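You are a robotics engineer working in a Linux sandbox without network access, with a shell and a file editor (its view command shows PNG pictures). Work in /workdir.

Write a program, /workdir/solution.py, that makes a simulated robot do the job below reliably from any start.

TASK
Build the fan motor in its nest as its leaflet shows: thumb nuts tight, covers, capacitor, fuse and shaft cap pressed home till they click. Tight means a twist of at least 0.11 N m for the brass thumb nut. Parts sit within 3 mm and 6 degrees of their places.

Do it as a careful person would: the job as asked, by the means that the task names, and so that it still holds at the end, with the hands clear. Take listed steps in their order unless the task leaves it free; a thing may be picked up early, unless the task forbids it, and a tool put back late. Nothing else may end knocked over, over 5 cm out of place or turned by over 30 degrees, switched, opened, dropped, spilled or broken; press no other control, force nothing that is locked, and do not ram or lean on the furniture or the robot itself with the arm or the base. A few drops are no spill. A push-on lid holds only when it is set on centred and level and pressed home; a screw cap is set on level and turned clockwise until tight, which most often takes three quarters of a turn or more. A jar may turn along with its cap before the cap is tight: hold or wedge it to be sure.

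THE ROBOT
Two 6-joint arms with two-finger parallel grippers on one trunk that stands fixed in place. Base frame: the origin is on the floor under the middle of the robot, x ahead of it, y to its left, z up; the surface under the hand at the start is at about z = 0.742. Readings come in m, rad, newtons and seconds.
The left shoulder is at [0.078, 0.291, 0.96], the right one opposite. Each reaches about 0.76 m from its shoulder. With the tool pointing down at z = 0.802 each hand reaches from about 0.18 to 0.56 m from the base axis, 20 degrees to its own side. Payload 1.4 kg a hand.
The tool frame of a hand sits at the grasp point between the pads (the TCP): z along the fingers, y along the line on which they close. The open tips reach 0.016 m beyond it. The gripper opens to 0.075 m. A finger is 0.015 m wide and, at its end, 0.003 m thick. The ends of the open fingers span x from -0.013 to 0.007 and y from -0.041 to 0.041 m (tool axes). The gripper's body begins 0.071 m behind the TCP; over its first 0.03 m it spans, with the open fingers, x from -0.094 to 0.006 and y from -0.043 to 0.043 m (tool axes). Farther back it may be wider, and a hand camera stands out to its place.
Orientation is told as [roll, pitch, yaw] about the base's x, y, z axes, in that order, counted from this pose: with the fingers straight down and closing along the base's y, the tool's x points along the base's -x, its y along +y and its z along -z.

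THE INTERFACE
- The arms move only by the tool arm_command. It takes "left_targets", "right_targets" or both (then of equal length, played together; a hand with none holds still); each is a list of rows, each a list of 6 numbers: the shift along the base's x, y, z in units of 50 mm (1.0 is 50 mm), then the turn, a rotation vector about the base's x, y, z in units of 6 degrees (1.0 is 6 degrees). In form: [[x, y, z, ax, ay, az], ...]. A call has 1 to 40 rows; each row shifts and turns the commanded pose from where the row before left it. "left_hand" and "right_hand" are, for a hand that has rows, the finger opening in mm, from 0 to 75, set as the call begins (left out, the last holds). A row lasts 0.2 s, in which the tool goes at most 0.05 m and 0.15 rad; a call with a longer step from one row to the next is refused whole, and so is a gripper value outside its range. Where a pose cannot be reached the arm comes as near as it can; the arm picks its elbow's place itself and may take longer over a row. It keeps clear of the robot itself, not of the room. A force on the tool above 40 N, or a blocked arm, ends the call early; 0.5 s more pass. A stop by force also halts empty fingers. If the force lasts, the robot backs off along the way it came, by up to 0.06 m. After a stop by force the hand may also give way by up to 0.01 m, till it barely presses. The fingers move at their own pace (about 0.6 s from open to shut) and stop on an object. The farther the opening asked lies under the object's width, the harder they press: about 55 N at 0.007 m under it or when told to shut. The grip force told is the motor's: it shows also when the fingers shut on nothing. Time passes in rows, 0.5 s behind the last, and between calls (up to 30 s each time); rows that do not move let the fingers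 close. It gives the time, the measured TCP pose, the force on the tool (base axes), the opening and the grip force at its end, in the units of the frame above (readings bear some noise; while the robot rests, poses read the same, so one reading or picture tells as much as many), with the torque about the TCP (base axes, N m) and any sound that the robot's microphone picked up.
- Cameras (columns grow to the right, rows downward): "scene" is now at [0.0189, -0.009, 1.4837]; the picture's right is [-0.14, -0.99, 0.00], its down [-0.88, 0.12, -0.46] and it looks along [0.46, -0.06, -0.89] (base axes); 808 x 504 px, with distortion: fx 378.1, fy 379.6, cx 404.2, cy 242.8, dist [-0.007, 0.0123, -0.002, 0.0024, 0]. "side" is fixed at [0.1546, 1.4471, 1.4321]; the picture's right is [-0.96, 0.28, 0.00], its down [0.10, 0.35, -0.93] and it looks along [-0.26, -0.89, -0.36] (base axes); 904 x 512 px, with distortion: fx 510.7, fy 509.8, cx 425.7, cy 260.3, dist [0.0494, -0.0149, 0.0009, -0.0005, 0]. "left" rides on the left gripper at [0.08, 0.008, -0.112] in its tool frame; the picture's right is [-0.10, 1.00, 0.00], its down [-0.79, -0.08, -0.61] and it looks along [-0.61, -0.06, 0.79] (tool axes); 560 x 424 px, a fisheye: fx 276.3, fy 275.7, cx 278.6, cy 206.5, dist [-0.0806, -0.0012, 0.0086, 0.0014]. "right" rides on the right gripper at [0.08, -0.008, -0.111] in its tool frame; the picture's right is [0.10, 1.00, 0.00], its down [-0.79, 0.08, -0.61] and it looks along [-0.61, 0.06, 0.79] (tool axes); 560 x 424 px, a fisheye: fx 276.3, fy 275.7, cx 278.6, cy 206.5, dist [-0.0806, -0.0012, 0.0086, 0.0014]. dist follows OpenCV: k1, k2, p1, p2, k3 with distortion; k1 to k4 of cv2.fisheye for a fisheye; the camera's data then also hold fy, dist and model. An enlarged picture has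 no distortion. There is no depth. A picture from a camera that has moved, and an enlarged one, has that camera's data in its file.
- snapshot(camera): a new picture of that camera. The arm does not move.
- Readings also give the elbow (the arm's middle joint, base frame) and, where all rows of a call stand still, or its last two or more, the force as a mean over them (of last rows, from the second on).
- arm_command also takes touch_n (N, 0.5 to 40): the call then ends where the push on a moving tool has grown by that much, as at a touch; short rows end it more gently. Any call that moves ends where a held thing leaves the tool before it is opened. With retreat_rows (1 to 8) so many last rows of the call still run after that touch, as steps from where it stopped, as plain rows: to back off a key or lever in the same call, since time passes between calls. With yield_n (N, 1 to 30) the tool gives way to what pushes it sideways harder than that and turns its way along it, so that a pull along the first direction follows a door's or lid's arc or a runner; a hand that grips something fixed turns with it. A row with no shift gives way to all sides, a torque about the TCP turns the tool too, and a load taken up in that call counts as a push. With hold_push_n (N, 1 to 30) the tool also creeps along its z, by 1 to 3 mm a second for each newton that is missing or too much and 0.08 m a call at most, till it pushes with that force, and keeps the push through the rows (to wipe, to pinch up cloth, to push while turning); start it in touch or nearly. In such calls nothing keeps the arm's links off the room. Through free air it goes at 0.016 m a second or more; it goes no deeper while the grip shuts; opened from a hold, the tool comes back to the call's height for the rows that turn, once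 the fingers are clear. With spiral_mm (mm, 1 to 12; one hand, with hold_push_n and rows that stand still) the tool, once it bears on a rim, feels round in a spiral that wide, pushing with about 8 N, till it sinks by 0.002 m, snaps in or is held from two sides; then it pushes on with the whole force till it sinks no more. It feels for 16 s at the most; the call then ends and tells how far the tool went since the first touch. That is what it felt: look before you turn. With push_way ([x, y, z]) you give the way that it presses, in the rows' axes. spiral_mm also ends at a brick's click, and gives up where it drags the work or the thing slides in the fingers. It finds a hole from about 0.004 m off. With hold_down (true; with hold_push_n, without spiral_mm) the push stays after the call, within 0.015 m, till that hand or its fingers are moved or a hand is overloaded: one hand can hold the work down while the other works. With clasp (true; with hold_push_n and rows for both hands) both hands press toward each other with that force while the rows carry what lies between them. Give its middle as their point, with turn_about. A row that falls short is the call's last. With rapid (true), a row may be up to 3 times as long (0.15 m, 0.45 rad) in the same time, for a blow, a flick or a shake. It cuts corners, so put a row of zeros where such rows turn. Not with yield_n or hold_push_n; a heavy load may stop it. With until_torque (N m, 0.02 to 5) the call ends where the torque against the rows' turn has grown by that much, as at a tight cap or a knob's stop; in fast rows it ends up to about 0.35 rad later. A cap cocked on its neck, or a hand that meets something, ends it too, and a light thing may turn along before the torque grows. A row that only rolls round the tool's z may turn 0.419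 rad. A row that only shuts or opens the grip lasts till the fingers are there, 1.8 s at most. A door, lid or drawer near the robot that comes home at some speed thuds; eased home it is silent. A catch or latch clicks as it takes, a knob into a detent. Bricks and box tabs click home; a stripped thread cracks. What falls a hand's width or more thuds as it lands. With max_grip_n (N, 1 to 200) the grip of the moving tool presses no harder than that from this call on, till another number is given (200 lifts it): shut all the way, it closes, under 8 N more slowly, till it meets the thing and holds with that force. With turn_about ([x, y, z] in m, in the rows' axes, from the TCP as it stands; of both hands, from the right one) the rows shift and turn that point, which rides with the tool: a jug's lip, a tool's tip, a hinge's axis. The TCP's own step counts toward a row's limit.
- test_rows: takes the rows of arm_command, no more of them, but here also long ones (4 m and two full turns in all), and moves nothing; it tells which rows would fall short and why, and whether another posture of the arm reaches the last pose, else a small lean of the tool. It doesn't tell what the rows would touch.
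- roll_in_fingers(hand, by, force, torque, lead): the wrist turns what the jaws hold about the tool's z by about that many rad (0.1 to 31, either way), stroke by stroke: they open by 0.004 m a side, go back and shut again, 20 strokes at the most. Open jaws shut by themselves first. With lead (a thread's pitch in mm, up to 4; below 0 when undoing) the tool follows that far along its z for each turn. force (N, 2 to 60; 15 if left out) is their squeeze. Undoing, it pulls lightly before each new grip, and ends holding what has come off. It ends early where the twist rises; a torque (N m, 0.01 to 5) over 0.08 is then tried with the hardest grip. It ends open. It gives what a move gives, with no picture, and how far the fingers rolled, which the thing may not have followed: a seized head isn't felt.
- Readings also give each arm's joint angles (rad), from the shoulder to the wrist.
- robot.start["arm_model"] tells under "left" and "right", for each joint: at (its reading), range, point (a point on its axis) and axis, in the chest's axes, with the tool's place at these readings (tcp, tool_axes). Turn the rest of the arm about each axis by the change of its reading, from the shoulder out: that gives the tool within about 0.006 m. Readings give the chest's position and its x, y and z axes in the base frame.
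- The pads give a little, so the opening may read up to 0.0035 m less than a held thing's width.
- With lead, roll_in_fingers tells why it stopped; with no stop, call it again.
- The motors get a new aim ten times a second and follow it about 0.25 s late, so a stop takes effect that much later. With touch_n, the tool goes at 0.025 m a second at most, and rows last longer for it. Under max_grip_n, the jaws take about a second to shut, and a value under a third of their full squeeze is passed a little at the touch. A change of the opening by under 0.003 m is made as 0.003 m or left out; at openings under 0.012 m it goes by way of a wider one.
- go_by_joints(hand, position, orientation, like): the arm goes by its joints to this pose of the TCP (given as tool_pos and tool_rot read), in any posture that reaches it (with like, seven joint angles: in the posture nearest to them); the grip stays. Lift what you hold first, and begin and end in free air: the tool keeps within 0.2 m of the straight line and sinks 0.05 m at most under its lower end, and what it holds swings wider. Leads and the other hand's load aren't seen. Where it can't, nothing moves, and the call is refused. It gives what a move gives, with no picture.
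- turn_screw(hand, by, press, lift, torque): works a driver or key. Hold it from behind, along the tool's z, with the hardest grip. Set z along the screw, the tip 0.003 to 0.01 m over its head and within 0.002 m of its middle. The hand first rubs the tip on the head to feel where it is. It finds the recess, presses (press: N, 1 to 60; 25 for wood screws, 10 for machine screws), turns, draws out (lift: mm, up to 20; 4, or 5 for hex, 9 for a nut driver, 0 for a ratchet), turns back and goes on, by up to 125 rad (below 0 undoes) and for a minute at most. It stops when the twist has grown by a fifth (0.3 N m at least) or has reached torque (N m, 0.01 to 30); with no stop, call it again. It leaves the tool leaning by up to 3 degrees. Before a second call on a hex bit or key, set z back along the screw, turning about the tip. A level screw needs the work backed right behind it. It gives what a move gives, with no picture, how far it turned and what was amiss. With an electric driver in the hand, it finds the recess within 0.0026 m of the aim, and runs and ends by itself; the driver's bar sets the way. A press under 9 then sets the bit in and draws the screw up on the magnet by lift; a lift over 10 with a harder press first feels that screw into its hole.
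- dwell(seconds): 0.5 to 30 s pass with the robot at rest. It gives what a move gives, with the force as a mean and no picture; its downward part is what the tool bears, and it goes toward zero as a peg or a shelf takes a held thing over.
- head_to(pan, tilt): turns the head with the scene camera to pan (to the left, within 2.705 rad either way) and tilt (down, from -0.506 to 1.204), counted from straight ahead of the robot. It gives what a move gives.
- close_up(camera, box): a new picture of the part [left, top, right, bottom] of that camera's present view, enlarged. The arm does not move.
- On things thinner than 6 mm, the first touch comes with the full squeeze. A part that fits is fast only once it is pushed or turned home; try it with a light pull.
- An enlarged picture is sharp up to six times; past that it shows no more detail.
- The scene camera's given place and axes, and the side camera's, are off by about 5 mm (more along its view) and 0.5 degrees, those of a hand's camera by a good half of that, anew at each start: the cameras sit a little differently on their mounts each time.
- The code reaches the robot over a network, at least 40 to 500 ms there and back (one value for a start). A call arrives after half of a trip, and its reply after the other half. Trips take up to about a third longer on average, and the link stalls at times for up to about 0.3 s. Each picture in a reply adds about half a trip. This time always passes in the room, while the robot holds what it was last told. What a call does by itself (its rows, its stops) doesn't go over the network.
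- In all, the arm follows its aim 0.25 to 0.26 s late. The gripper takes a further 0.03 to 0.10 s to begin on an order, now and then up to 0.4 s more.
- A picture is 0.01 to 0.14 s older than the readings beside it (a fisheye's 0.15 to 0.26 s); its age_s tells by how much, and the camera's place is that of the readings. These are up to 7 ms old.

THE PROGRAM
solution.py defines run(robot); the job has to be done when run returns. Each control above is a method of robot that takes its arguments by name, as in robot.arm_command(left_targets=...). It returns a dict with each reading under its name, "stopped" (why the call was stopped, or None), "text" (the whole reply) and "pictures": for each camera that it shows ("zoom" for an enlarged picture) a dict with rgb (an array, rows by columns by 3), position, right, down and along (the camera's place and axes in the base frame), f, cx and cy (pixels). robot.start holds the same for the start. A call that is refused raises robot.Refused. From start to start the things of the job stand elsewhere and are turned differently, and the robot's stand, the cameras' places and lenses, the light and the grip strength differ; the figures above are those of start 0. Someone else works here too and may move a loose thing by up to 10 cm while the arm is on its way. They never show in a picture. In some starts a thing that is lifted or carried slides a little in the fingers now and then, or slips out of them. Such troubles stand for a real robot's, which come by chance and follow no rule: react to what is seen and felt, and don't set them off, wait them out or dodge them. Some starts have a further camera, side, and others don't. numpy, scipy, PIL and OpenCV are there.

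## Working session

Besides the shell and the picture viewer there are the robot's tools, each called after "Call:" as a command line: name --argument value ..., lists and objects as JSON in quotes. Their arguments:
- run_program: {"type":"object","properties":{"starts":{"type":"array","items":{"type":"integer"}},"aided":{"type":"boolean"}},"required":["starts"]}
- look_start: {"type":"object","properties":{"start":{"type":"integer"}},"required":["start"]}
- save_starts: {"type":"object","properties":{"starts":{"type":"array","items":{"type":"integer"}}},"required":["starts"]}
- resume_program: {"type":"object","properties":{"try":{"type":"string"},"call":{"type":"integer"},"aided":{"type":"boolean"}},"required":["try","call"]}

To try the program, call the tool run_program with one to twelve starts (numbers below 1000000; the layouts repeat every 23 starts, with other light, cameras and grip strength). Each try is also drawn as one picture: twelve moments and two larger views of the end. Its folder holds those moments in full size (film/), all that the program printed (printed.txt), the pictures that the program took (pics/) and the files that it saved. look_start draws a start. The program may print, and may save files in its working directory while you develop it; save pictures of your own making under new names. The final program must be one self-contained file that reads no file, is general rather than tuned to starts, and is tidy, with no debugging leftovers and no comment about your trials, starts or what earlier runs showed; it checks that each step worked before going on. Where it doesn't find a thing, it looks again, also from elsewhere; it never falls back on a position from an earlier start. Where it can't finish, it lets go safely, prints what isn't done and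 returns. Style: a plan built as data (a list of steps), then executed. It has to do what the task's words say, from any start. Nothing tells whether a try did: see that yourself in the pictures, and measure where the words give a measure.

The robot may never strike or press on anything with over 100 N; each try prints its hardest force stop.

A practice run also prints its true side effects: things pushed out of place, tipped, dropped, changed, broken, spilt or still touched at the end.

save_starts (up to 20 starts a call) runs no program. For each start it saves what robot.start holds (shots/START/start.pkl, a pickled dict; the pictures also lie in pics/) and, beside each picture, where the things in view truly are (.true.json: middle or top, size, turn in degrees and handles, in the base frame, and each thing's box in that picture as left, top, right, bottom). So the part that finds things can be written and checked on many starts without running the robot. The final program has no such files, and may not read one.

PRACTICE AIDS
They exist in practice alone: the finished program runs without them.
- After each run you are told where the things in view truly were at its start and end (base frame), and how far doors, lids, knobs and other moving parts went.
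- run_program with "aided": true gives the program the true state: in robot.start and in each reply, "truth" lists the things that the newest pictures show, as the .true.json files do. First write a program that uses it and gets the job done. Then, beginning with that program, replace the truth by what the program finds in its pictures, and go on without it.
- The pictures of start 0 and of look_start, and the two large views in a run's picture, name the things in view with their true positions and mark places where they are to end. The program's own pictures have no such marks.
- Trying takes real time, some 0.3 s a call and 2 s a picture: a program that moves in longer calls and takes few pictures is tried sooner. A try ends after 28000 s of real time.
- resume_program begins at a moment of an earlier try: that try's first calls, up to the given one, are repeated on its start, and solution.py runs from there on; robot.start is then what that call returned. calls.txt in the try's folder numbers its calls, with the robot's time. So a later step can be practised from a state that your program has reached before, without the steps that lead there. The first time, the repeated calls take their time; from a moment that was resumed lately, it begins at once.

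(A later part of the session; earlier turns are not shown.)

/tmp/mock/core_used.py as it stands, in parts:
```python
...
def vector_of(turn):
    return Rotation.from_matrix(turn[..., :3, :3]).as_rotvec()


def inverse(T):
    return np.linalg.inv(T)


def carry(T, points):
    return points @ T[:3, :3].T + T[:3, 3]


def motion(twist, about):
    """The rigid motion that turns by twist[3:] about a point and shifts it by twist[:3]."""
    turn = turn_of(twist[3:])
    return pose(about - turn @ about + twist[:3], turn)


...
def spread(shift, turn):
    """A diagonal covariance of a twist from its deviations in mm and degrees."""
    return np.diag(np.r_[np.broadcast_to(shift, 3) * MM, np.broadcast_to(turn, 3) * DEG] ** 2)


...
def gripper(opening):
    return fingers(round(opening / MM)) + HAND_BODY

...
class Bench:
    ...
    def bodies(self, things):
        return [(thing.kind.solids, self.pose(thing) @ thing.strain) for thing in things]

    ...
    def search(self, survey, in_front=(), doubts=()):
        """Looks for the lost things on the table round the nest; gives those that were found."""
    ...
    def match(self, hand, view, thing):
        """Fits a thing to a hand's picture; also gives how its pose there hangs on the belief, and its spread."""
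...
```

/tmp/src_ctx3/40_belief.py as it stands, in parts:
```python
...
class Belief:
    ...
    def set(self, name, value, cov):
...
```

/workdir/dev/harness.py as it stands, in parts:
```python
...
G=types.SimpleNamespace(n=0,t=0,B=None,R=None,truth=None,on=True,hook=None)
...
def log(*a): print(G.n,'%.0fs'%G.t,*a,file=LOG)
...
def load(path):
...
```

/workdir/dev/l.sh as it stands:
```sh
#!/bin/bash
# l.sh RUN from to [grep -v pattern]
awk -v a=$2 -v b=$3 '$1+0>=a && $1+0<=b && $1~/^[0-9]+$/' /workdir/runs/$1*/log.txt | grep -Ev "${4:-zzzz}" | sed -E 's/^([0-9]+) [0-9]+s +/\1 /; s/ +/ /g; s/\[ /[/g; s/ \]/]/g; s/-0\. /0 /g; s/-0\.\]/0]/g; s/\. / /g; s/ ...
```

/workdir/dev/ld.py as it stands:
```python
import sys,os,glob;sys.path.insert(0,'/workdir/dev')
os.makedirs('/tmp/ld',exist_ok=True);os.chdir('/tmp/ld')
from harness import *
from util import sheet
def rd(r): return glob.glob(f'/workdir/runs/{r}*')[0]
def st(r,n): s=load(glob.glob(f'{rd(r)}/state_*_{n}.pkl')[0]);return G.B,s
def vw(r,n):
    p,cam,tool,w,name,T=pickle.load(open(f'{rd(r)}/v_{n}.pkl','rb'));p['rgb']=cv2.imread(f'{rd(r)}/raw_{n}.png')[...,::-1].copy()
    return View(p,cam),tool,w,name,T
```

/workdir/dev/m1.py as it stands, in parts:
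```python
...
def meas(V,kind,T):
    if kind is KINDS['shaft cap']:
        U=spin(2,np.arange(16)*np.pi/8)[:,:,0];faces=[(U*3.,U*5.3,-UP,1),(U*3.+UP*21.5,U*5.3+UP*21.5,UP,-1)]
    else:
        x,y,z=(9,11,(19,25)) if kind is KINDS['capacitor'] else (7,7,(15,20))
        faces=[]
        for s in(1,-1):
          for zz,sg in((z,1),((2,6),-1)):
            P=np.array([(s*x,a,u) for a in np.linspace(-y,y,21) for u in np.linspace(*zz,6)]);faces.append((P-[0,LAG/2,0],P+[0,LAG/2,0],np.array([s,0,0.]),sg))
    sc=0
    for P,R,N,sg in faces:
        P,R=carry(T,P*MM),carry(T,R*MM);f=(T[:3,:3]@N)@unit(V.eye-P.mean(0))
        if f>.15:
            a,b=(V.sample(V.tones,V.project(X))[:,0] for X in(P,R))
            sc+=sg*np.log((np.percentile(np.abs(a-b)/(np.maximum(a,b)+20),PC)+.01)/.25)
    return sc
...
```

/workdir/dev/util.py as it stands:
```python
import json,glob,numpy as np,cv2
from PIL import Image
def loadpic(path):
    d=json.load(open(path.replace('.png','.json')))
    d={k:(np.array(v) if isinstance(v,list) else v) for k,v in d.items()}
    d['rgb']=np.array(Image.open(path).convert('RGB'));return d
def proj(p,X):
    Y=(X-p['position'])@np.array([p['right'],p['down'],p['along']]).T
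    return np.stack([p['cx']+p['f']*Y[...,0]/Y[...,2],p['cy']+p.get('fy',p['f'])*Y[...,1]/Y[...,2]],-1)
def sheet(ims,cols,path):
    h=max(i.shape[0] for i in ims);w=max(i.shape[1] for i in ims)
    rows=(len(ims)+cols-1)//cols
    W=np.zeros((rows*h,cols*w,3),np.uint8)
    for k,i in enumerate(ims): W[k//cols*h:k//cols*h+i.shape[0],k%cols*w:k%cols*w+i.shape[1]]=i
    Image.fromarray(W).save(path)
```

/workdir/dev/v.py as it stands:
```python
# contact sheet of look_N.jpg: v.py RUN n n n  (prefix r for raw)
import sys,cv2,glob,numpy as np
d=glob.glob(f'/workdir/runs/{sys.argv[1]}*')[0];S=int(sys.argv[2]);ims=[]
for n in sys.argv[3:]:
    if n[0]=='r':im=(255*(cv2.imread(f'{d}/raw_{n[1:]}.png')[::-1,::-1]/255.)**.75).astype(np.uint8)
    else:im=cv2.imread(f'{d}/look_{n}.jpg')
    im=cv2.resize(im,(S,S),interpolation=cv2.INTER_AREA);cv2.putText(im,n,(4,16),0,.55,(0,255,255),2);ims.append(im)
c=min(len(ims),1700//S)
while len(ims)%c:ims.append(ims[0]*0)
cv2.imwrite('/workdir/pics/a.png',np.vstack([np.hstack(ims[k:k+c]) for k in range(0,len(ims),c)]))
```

```bash
cd /workdir/dev; sed -i 's/((2,6),-1)/((2.5,7),-1)/; s/(7,7,(15,20))/(7,8,(15,20))/' m1.py; python m1.py 1.2 85 | grep -v '^capa'; sed -i 's/P-\[0,LAG\/2,0\],P+\[0,LAG\/2,0\]/P-[0,LAG\/2,LAG\/4*(sg<0)],P+[0,LAG\/2,LAG\/4*(sg<0)]/' m1.py;  python m1.py 1.2 80 | grep -v '^capa'
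```

```text
shaft cap 0:5 1:5 2:4 3:2 4:4 5:4 6:3 7:3 8:7 9:4 10:7 11:0 12:3 13:4 14:5 15:6 16:0 17:4 18:4 19:6
fuse 0:17/1/-14/7 1:15/3/-12/4 2:14/1/-10/2 3:17/3/-12/4 4:4/11/-0/-8 5:16/-1/-14/6 6:15/-2/-10/5 7:16/1/-12/3 8:20/3/-17/2 9:15/1/-12/4 10:16/1/-13/3 11:13/-0/-13/6 12:13/1/-9/5 13:16/2/-12/2 14:15/1/-11/5 15:19/4/-14/5 16:18/2/-14/5 17:17/1/-14/2 18:16/-0/-11/3 19:0/-8/3/12
24 26f:24/1/-16/3 42f:19/-12/-4/18 61f:4/1/-7/-0 113c:35 127c:34 624s:-13 640s:-8 655s:-7 755s:5
32 30f:12/3/-2/1 50f:15/5/-13/1 91c:11 109c:12 123c:28
46 27f:27/2/-15/2 44f:23/1/-14/2 59f:30/1/-14/6 76c:24 90c:0 193c:27 704s:1
57 29f:15/1/-6/1 45f:17/3/-13/4 80c:24 96c:17
shaft cap 0:5 1:5 2:4 3:2 4:4 5:2 6:5 7:2 8:6 9:6 10:7 11:0 12:3 13:7 14:6 15:7 16:0 17:4 18:4 19:7
fuse 0:13/0/-15/1 1:10/1/-13/-1 2:9/1/-11/-1 3:11/1/-13/-1 4:-1/7/-2/-11 5:13/-1/-15/0 6:9/-3/-10/5 7:8/-3/-13/2 8:13/-2/-16/0 9:10/0/-13/-1 10:11/1/-13/-0 11:12/-2/-12/-4 12:6/0/-12/-1 13:11/-2/-12/2 14:7/-1/-12/-2 15:12/-1/-14/2 16:12/-4/-14/3 17:8/-0/-15/1 18:8/-2/-14/0 19:-2/-8/3/8
24 26f:24/-3/-15/6 42f:15/-16/-5/14 61f:0/-1/-13/2 113c:32 127c:34 624s:-14 640s:-9 655s:-7 755s:6
32 30f:9/-2/0/3 50f:17/6/-13/-3 91c:13 109c:13 123c:28
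46 27f:26/-2/-15/5 44f:21/-1/-17/6 59f:28/-4/-13/9 76c:25 90c:0 193c:22 704s:2
57 29f:10/-0/-9/3 45f:21/5/-14/-1 80c:26 96c:16
```

```bash
cd /workdir; bash dev/l.sh 032_start24 244 296 'stops so far|nudge|let_go|push' | sed 's/np.float64//g' | cut -c1-130;  python dev/v.py 032_start24 400 250 254 255 
```

```text
244 r take.grip 2 tcp [348.9 -241.5 772.2] F [0.3 0.6 -0.3] w41.3 g56 
245 r take.settle 20 at [-30.1 -124.4 34.5] tilt [0.3 0.2] yaw 90.4 F [0.2 -0.3 -0.5] w41.3 g57 
246 see black cover ok sup 0.63 n393 d [0.7 -0.5 -0.2] [-0.5 -0.2 0] at [-29.6 -123.7 34.3] tilt [-0.1 0.1] yaw 90.5
246 PLAN black cover right pitch 60>60 final True cost 2.1 open 48 goal at [0 0 13] tilt [0 0] yaw 165.0
248 r travel.settle 43 at [0.3 -0.9 40.9] tilt [0 0.1] yaw 164.9 F [-0.6 -0.4 0.6] w41.3 g56 
249 see nest ok sup 0.72 n542 d [-0.3 -0.9 0.2] [-0.4 -0.2 0] 
250 see black cover ok sup 0.64 n278 d [-0.2 -0.3 0] [0 0.3 0] at [-0.5 -0.8 40.7] tilt [0.2 0.6] yaw 164.9
250 see felt ring ok sup 0.77 n175 d [0 0 0] [-0.1 0.3 0] at [-0.3 -0.2 12.8] tilt [0.1 0.1] yaw 60.0
251 r enter.rub 20 at [1.4 -2.4 24.1] tilt [-0.2 0.8] yaw 164.7 F [-0.2 0.1 -0.5] w41.3 g56 
252 see nest ok sup 0.73 n463 d [0.1 0.3 -0.4] [-0.1 0.1 0.1] 
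253 see black cover NO sup 0.43 n257 d [-0.2 -0.3 0] [-0.3 0.3 0] at [1.6 -2.5 24.4] tilt [-0.2 0.8] yaw 164.6
253 see black cover NO sup 0.43 n255 d [-0.4 -0.5 -0.1] [-0.5 0.4 0] at [1.6 -2.5 24.4] tilt [-0.2 0.8] yaw 164.6
253 see felt ring ok sup 0.97 n73 d [-0.3 0.2 0.2] [0 0 0] at [-0.3 -0.3 12.9] tilt [0.1 0.1] yaw 60.0
254 see black cover NO sup 0.56 n172 d [2.5 2.1 -0.5] [9.9 -10.4 -0.3] at [6.5 -7.2 25.2] tilt [-10.6 11.3] yaw 165.6
255 r run.glide 6 at [0.2 -6.3 33.2] tilt [0 1.9] yaw 164.8 F [-0.6 0.8 -1.3] w41.3 g56 
255 PRINT Trouble: the black cover is not in the fingers
255 PLAN black cover right pitch 58>60 final False cost 2.1 open 48 goal at [293.6 21.1 0] tilt [0 0] yaw 90.3
256 r travel.settle 36 at [293.5 19 16.4] tilt [0.2 0.6] yaw 90.3 F [1.4 0.6 -0.1] w41.3 g56 
257 see black cover ok sup 0.64 n393 d [0.3 -0.1 0] [-0.6 -0.2 0] at [293.8 19.4 16.4] tilt [-0.4 0.3] yaw 90.3
258 r set_aside.glide 7 at [294.3 23.9 3.5] tilt [-0.2 -0.6] yaw 90.4 F [-0.3 -0.2 -0.3] w41.3 g56 
262 r clear_hands.park 19 tcp [88.2 -508.8 996.5] F [0.5 1.3 -1.9] w56.4 g0 
266 SURVEY lost []
266 PLAN black cover right pitch 60>60 final True cost 8.5 open 56 goal at [0 0 13] tilt [0 0] yaw -0.0
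267 r travel.settle 33 tcp [462.5 -554.5 790.6] F [0.1 0 1] w56.4 g0 
268 see black cover ok sup 0.69 n397 d [1.2 -5.1 2.3] [-0.8 0 -0.3] at [291.5 22 0] tilt [-0.3 0.3] yaw 90.2
269 r approach.settle 16 tcp [462.4 -556.5 789.3] F [0.2 0.1 -0.7] w56.4 g0 
270 see black cover ok sup 0.68 n411 d [0 0 0.6] [-0.1 0 0.1] at [291.4 21.8 0] tilt [-0.3 0.3] yaw 90.2
271 r take.glide 10 tcp [493.3 -566.7 777.6] F [-1.1 0.6 0] w56.4 g0 
275 r take.grip 2 tcp [491.7 -563.7 770.8] F [-0.3 0.2 0.6] w40.8 g56 
276 r take.settle 20 at [290.3 22.6 34.5] tilt [-0.3 0.5] yaw 90.2 F [-0.3 0.4 -0.6] w40.8 g56 
277 see black cover ok sup 0.62 n396 d [2.4 -0.7 1.3] [-0.1 -0.1 0] at [290.9 24.7 35.8] tilt [-0.4 0.4] yaw 90.2
277 PLAN black cover right pitch 59>60 final True cost 2.2 open 48 goal at [0 0 13] tilt [0 0] yaw 60.0
278 r travel.settle 37 at [-0.1 -0.2 40.8] tilt [0.2 0.2] yaw 60.0 F [0 0.1 0.7] w40.8 g56 
279 see nest ok sup 0.67 n549 d [0.2 0.8 -1.5] [0.5 0 -0.1] 
280 see black cover ok sup 0.68 n272 d [-0.3 0.1 -0.1] [0 -0.2 0] at [0.7 -0.6 42.2] tilt [-0.2 0.1] yaw 60.0
280 see felt ring ok sup 0.82 n181 d [-0.3 0 0.2] [-0.1 0 0] at [-0.2 -0.4 12.9] tilt [0.1 0.1] yaw 60.0
281 r enter.rub 20 at [-1.5 -2.7 22.8] tilt [0.3 0.9] yaw 60.5 F [0.7 0.1 0.1] w40.8 g56 
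282 see nest ok sup 0.73 n517 d [0.1 -1.1 -0.4] [0.1 0.1 -0.2] 
283 see black cover ok sup 0.52 n259 d [0.2 -0.1 0] [0.5 0.7 0] at [-2.5 -2.7 23.2] tilt [0.7 1.5] yaw 60.6
283 see felt ring ok sup 0.96 n68 d [0.1 0.3 0.1] [0 0.1 0] at [-0.3 -0.3 12.9] tilt [0.1 0.1] yaw 60.0
284 r lower.rub 19 at [-0.1 0 14] tilt [-0.3 0.1] yaw 60.2 F [-1.4 0.1 3.3] w40.8 g56 
289 TEXT heard: snap
294 r inspect.settle 16 tcp [474 -262.3 804] F [0.8 0.6 0.1] w47.8 g0 
295 see nest ok sup 0.71 n496 d [0.7 0.2 -0.7] [0.1 0 -0.2] 
296 see black cover ok sup 0.68 n340 d [-1.1 1.3 0.8] [0 0.2 0] at [-0.9 -0.6 13.7] tilt [0 0.2] yaw 60.0
296 ==== STEP 11 press the black cover home
296 ==== STEP 12 set the spacer in
296 PLAN spacer right pitch 16>16 final True cost 4.4 open 30 goal at [0 0 35.5] tilt [0 0] yaw -0.0[ WARN:0@0.017] global loadsave.cpp:275 findDecoder imread_('/workdir/runs/032_start24/look_255.jpg'): can't open/read file: check file path/integrity
Traceback (most recent call last):
  File "/workdir/dev/v.py", line 7, in <module>
    im=cv2.resize(im,(S,S),interpolation=cv2.INTER_AREA);cv2.putText(im,n,(4,16),0,.55,(0,255,255),2);ims.append(im)
cv2.error: OpenCV(4.12.0) /io/opencv/modules/imgproc/src/resize.cpp:4208: error: (-215:Assertion failed) !ssize.empty() in function 'resize'
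```

View /workdir/pics/a.png

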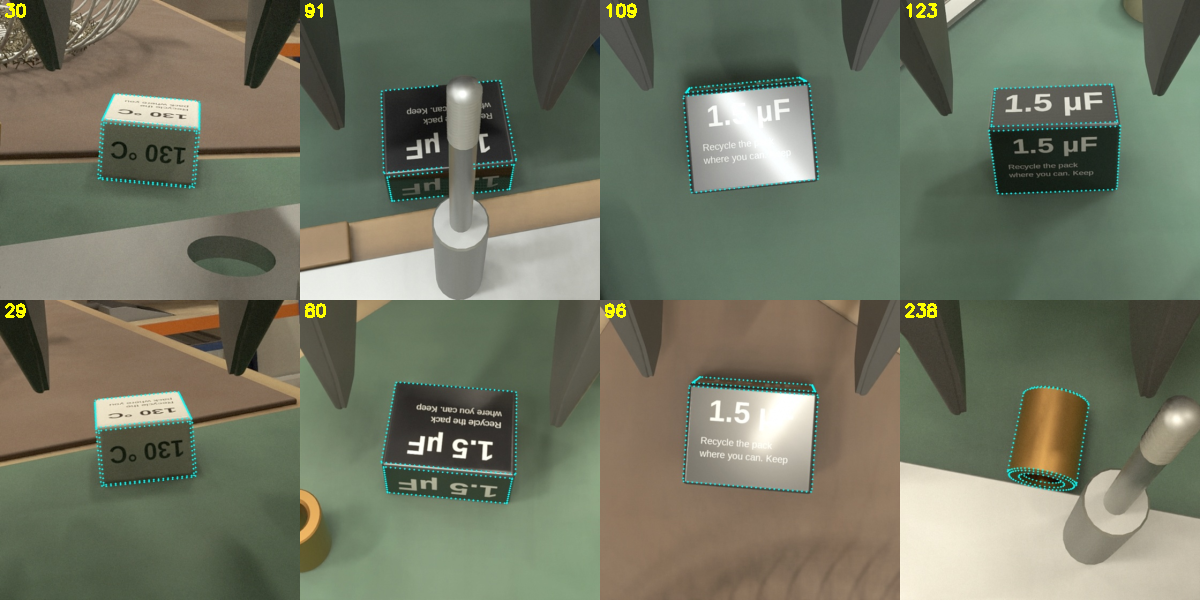

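```bash
cd /workdir; python dev/v.py 032_start24 400 250 253 r253 254; python - <<'EOF'
import re,glob,collections,numpy as np
S=collections.defaultdict(list)
for d in glob.glob('/workdir/runs/032*'):
    for l in open(d+'/log.txt'):
        m=re.search(r'see (.*) (ok|NO) sup (\S+)',l)
        if m:S[m[1]].append(float(m[3]))
for k,v in S.items():print(k,len(v),np.percentile(v,[0,5,25,50,75,100]).round(2))
EOF
```

```text
nest 437 [0.21 0.61 0.75 0.8  0.85 0.96]
fuse 51 [0.48 0.53 0.6  0.69 0.74 0.84]
capacitor 72 [0.56 0.6  0.64 0.72 0.8  0.96]
bush 128 [0.25 0.38 0.78 0.8  0.83 0.94]
felt ring 30 [0.   0.62 0.67 0.74 0.78 0.97]
black cover 27 [0.43 0.46 0.64 0.69 0.84 0.88]
spacer 31 [0.   0.17 0.7  0.75 0.84 0.9 ]
shaft cap 54 [0.69 0.74 0.82 0.86 0.88 1.  ]
stator 11 [0.8  0.8  0.82 0.84 0.86 0.89]
rotor 74 [0.   0.   0.78 0.8  0.84 0.97]
shield 14 [0.8  0.81 0.83 0.84 0.86 0.87]
nut 17 [0.75 0.76 0.78 0.83 0.86 0.9 ]
blue cover 15 [0.64 0.66 0.69 0.71 0.74 0.76]
```

View /workdir/pics/a.png

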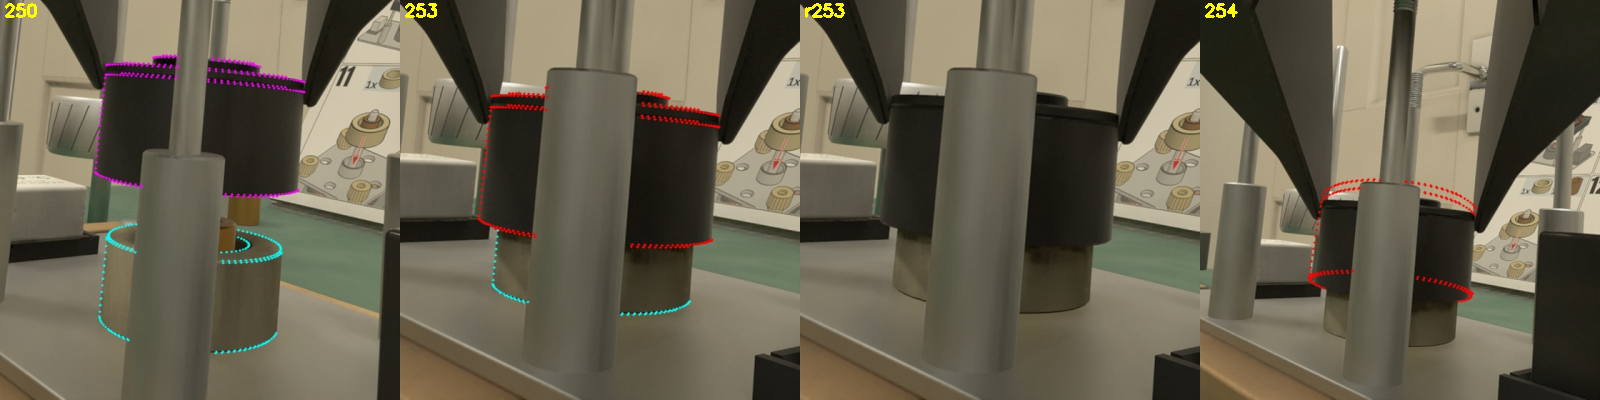

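```bash
cd /workdir; cat src/40_belief.py | sed -n 3,60p; cd dev; cat > m2.py <<'EOF'
from ld import *
import re
def score(f): return f.support*f.count**.3
SW=np.radians([6,-6,12,-12,20,-20,30,-30,45,-45,60,-60,75,-75,90,-90])
for r in sys.argv[1:]:
    d=rd(r);states=sorted((int(f.split('_')[-1][:-4]),f) for f in glob.glob(d+'/state_*.pkl'));cur=None;out=[];prev='';seen=set();last={}
    for l in open(d+'/log.txt'):
        w=l.split()
        if len(w)>3 and w[2] in 'lr':prev=w[3]
        m=re.search(r'see (.*) (ok|NO) sup',l)
        if not m or int(w[0]) in seen:continue
        n=int(w[0]);seen.add(n)
        if m[1]=='nest' or not re.match(r'take|enter|line_up|travel',prev):continue
        V,H,wd,nm,T=vw(r,n);k=KINDS[nm]
        if np.linalg.norm(carry(inverse(H)@T,k.middle)-PAD)>k.radius+.005 or wd>max(k.jaws)*MM+.003:continue
        if prev.startswith('enter') and n-last.get(nm,-99)<20:continue
        last[nm]=n
        f=[s for c,s in states if c<=n][-1]
        if f!=cur:load(f);cur=f
        B=G.B;others=B.bodies([t for t in B.built])+[(gripper(wd)[:3],H)];R=np.kron(np.eye(2),H[:3,:3]);t0=time.time()
        f0=V.fit([(k.solids,T)],others,carry(T,k.middle),R@(IN_HAND+spread(1,.3))@R.T,.005)
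        if f0.support>.8:continue
        res=[]
        for s in SW:
            T2=H@motion(np.r_[0,0,0,0,s,0],PAD)@inverse(H)@T
            f=V.fit([(k.solids,T2)],others,carry(T2,k.middle),R@spread((4,.7,4),(1,5,1))@R.T,.012);res.append((score(f),f,np.degrees(vector_of(inverse(H)@f.motion@T2@inverse(f0.motion@T)@H))[1]))
        b=max(res,key=lambda x:x[0])
        out.append('%d%s %.2f:%.2f/%.2f@%.0f'%(n,nm[:3],f0.support,b[1].support,b[0]/score(f0),b[2]) if b[0]>score(f0)*1.03 else '.')
    print(r[-2:],' '.join(out),'%.1fs'%(time.time()-t0),flush=True)
EOF
(python m2.py 032_start46 032_start57 > /tmp/o1 2>&1 & python m2.py 032_start24 032_start32 > /tmp/o2 2>&1; wait); cat /tmp/o1 /tmp/o2
```

```text
# ---------------------------------------------------------------- what is known, and how well

class Belief:
    """One Gaussian over named values: poses (which vary by a twist) and plain vectors."""

    def __init__(self):
        self.values, self.slots, self.cov = {}, {}, np.zeros((0, 0))

    def __getitem__(self, name):
        return self.values[name]

    def set(self, name, value, cov):
        if name not in self.slots:
            self.slots[name] = len(self.cov) + np.arange(len(cov))
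            self.cov = np.pad(self.cov, (0, len(cov)))
        slot = self.slots[name]
        self.cov[slot] = self.cov[:, slot] = 0
        self.cov[np.ix_(slot, slot)] = cov
        self.values[name] = value

    def loosen(self, name, cov):
        self.cov[np.ix_(self.slots[name], self.slots[name])] += cov

    def fade(self, name, keep, size):
        """Lets a vector drift anew about zero, by up to `size`, keeping a share of what it was."""
        slot = self.slots[name]
        self.values[name] = self.values[name] * keep
        self.cov[slot] *= keep[:, None]
        self.cov[:, slot] *= keep
        self.loosen(name, np.diag(size ** 2 * (1 - keep ** 2)))

    @staticmethod
    def nudged(value, step):
        return value + step if value.ndim == 1 else motion(step, value[:3, 3]) @ value

    def rates(self, names, measure):
        """How the vector that `measure` gives changes with the named values."""
        base = measure()
        rates = np.zeros((len(base), len(self.cov)))
        for name in names:
            value, slot = self.values[name], self.slots[name]
            for k, step in zip(slot, np.eye(len(slot)) * 1e-5):
                self.values[name] = self.nudged(value, step)
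                rates[:, k] = (measure() - base) / 1e-5
            self.values[name] = value
        return rates

    def absorb(self, rates, prior, mean, gain):
        """Takes in a measurement whose information is `gain` and that drew a quantity to `mean`."""
        link = self.cov @ rates.T
        step = link @ np.linalg.solve(prior, mean)
        self.cov -= link @ gain @ np.linalg.solve(np.eye(len(prior)) + prior @ gain, link.T)
        self.cov = (self.cov + self.cov.T) / 2
        for name, slot in self.slots.items():
            self.values[name] = self.nudged(self.values[name], step[slot])
46 33fus 0.74:0.75/1.05@0 . 51fus 0.66:0.67/1.03@4 64fus 0.65:0.69/1.11@59 . . . 125cap 0.67:0.93/1.48@8 146cap 0.76:0.93/1.31@9 167cap 0.64:0.90/1.47@12 180cap 0.63:0.74/1.20@52 . . . 305fel 0.39:0.46/1.14@-11 308fel 0.35:0.44/1.26@-12 . . 410rot 0.70:0.73/1.06@-0 . . . 642fel 0.39:0.43/1.11@-81 645fel 0.38:0.40/1.09@-11 648fel 0.36:0.39/1.09@-0 . . . 714sha 0.78:0.82/1.05@-4 1.9s
57 . 37fus 0.60:0.82/1.18@-82 . . 59fus 0.74:0.77/1.04@-2 . . . . . . . 0.1s
24 31fus 0.65:0.68/1.17@-95 . 49fus 0.51:0.77/1.53@14 66fus 0.57:0.68/1.19@-92 70fus 0.54:0.64/1.19@-89 73fus 0.53:0.59/1.18@17 . 224fel 0.67:0.70/1.04@0 227fel 0.60:0.61/1.14@-0 . . . . . . . . . 382rot 0.70:0.81/1.15@-2 . . . . 577fel 0.48:0.49/1.04@-7 . . . . . . . . 742sha 0.77:0.83/1.04@-57 760sha 0.69:0.81/1.12@9 0.1s
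32 . 40fus 0.70:0.74/1.08@8 . . . . . . . . . . . 239bus 0.37:0.47/1.18@88 240bus 0.23:0.40/1.69@9 2.2s
```

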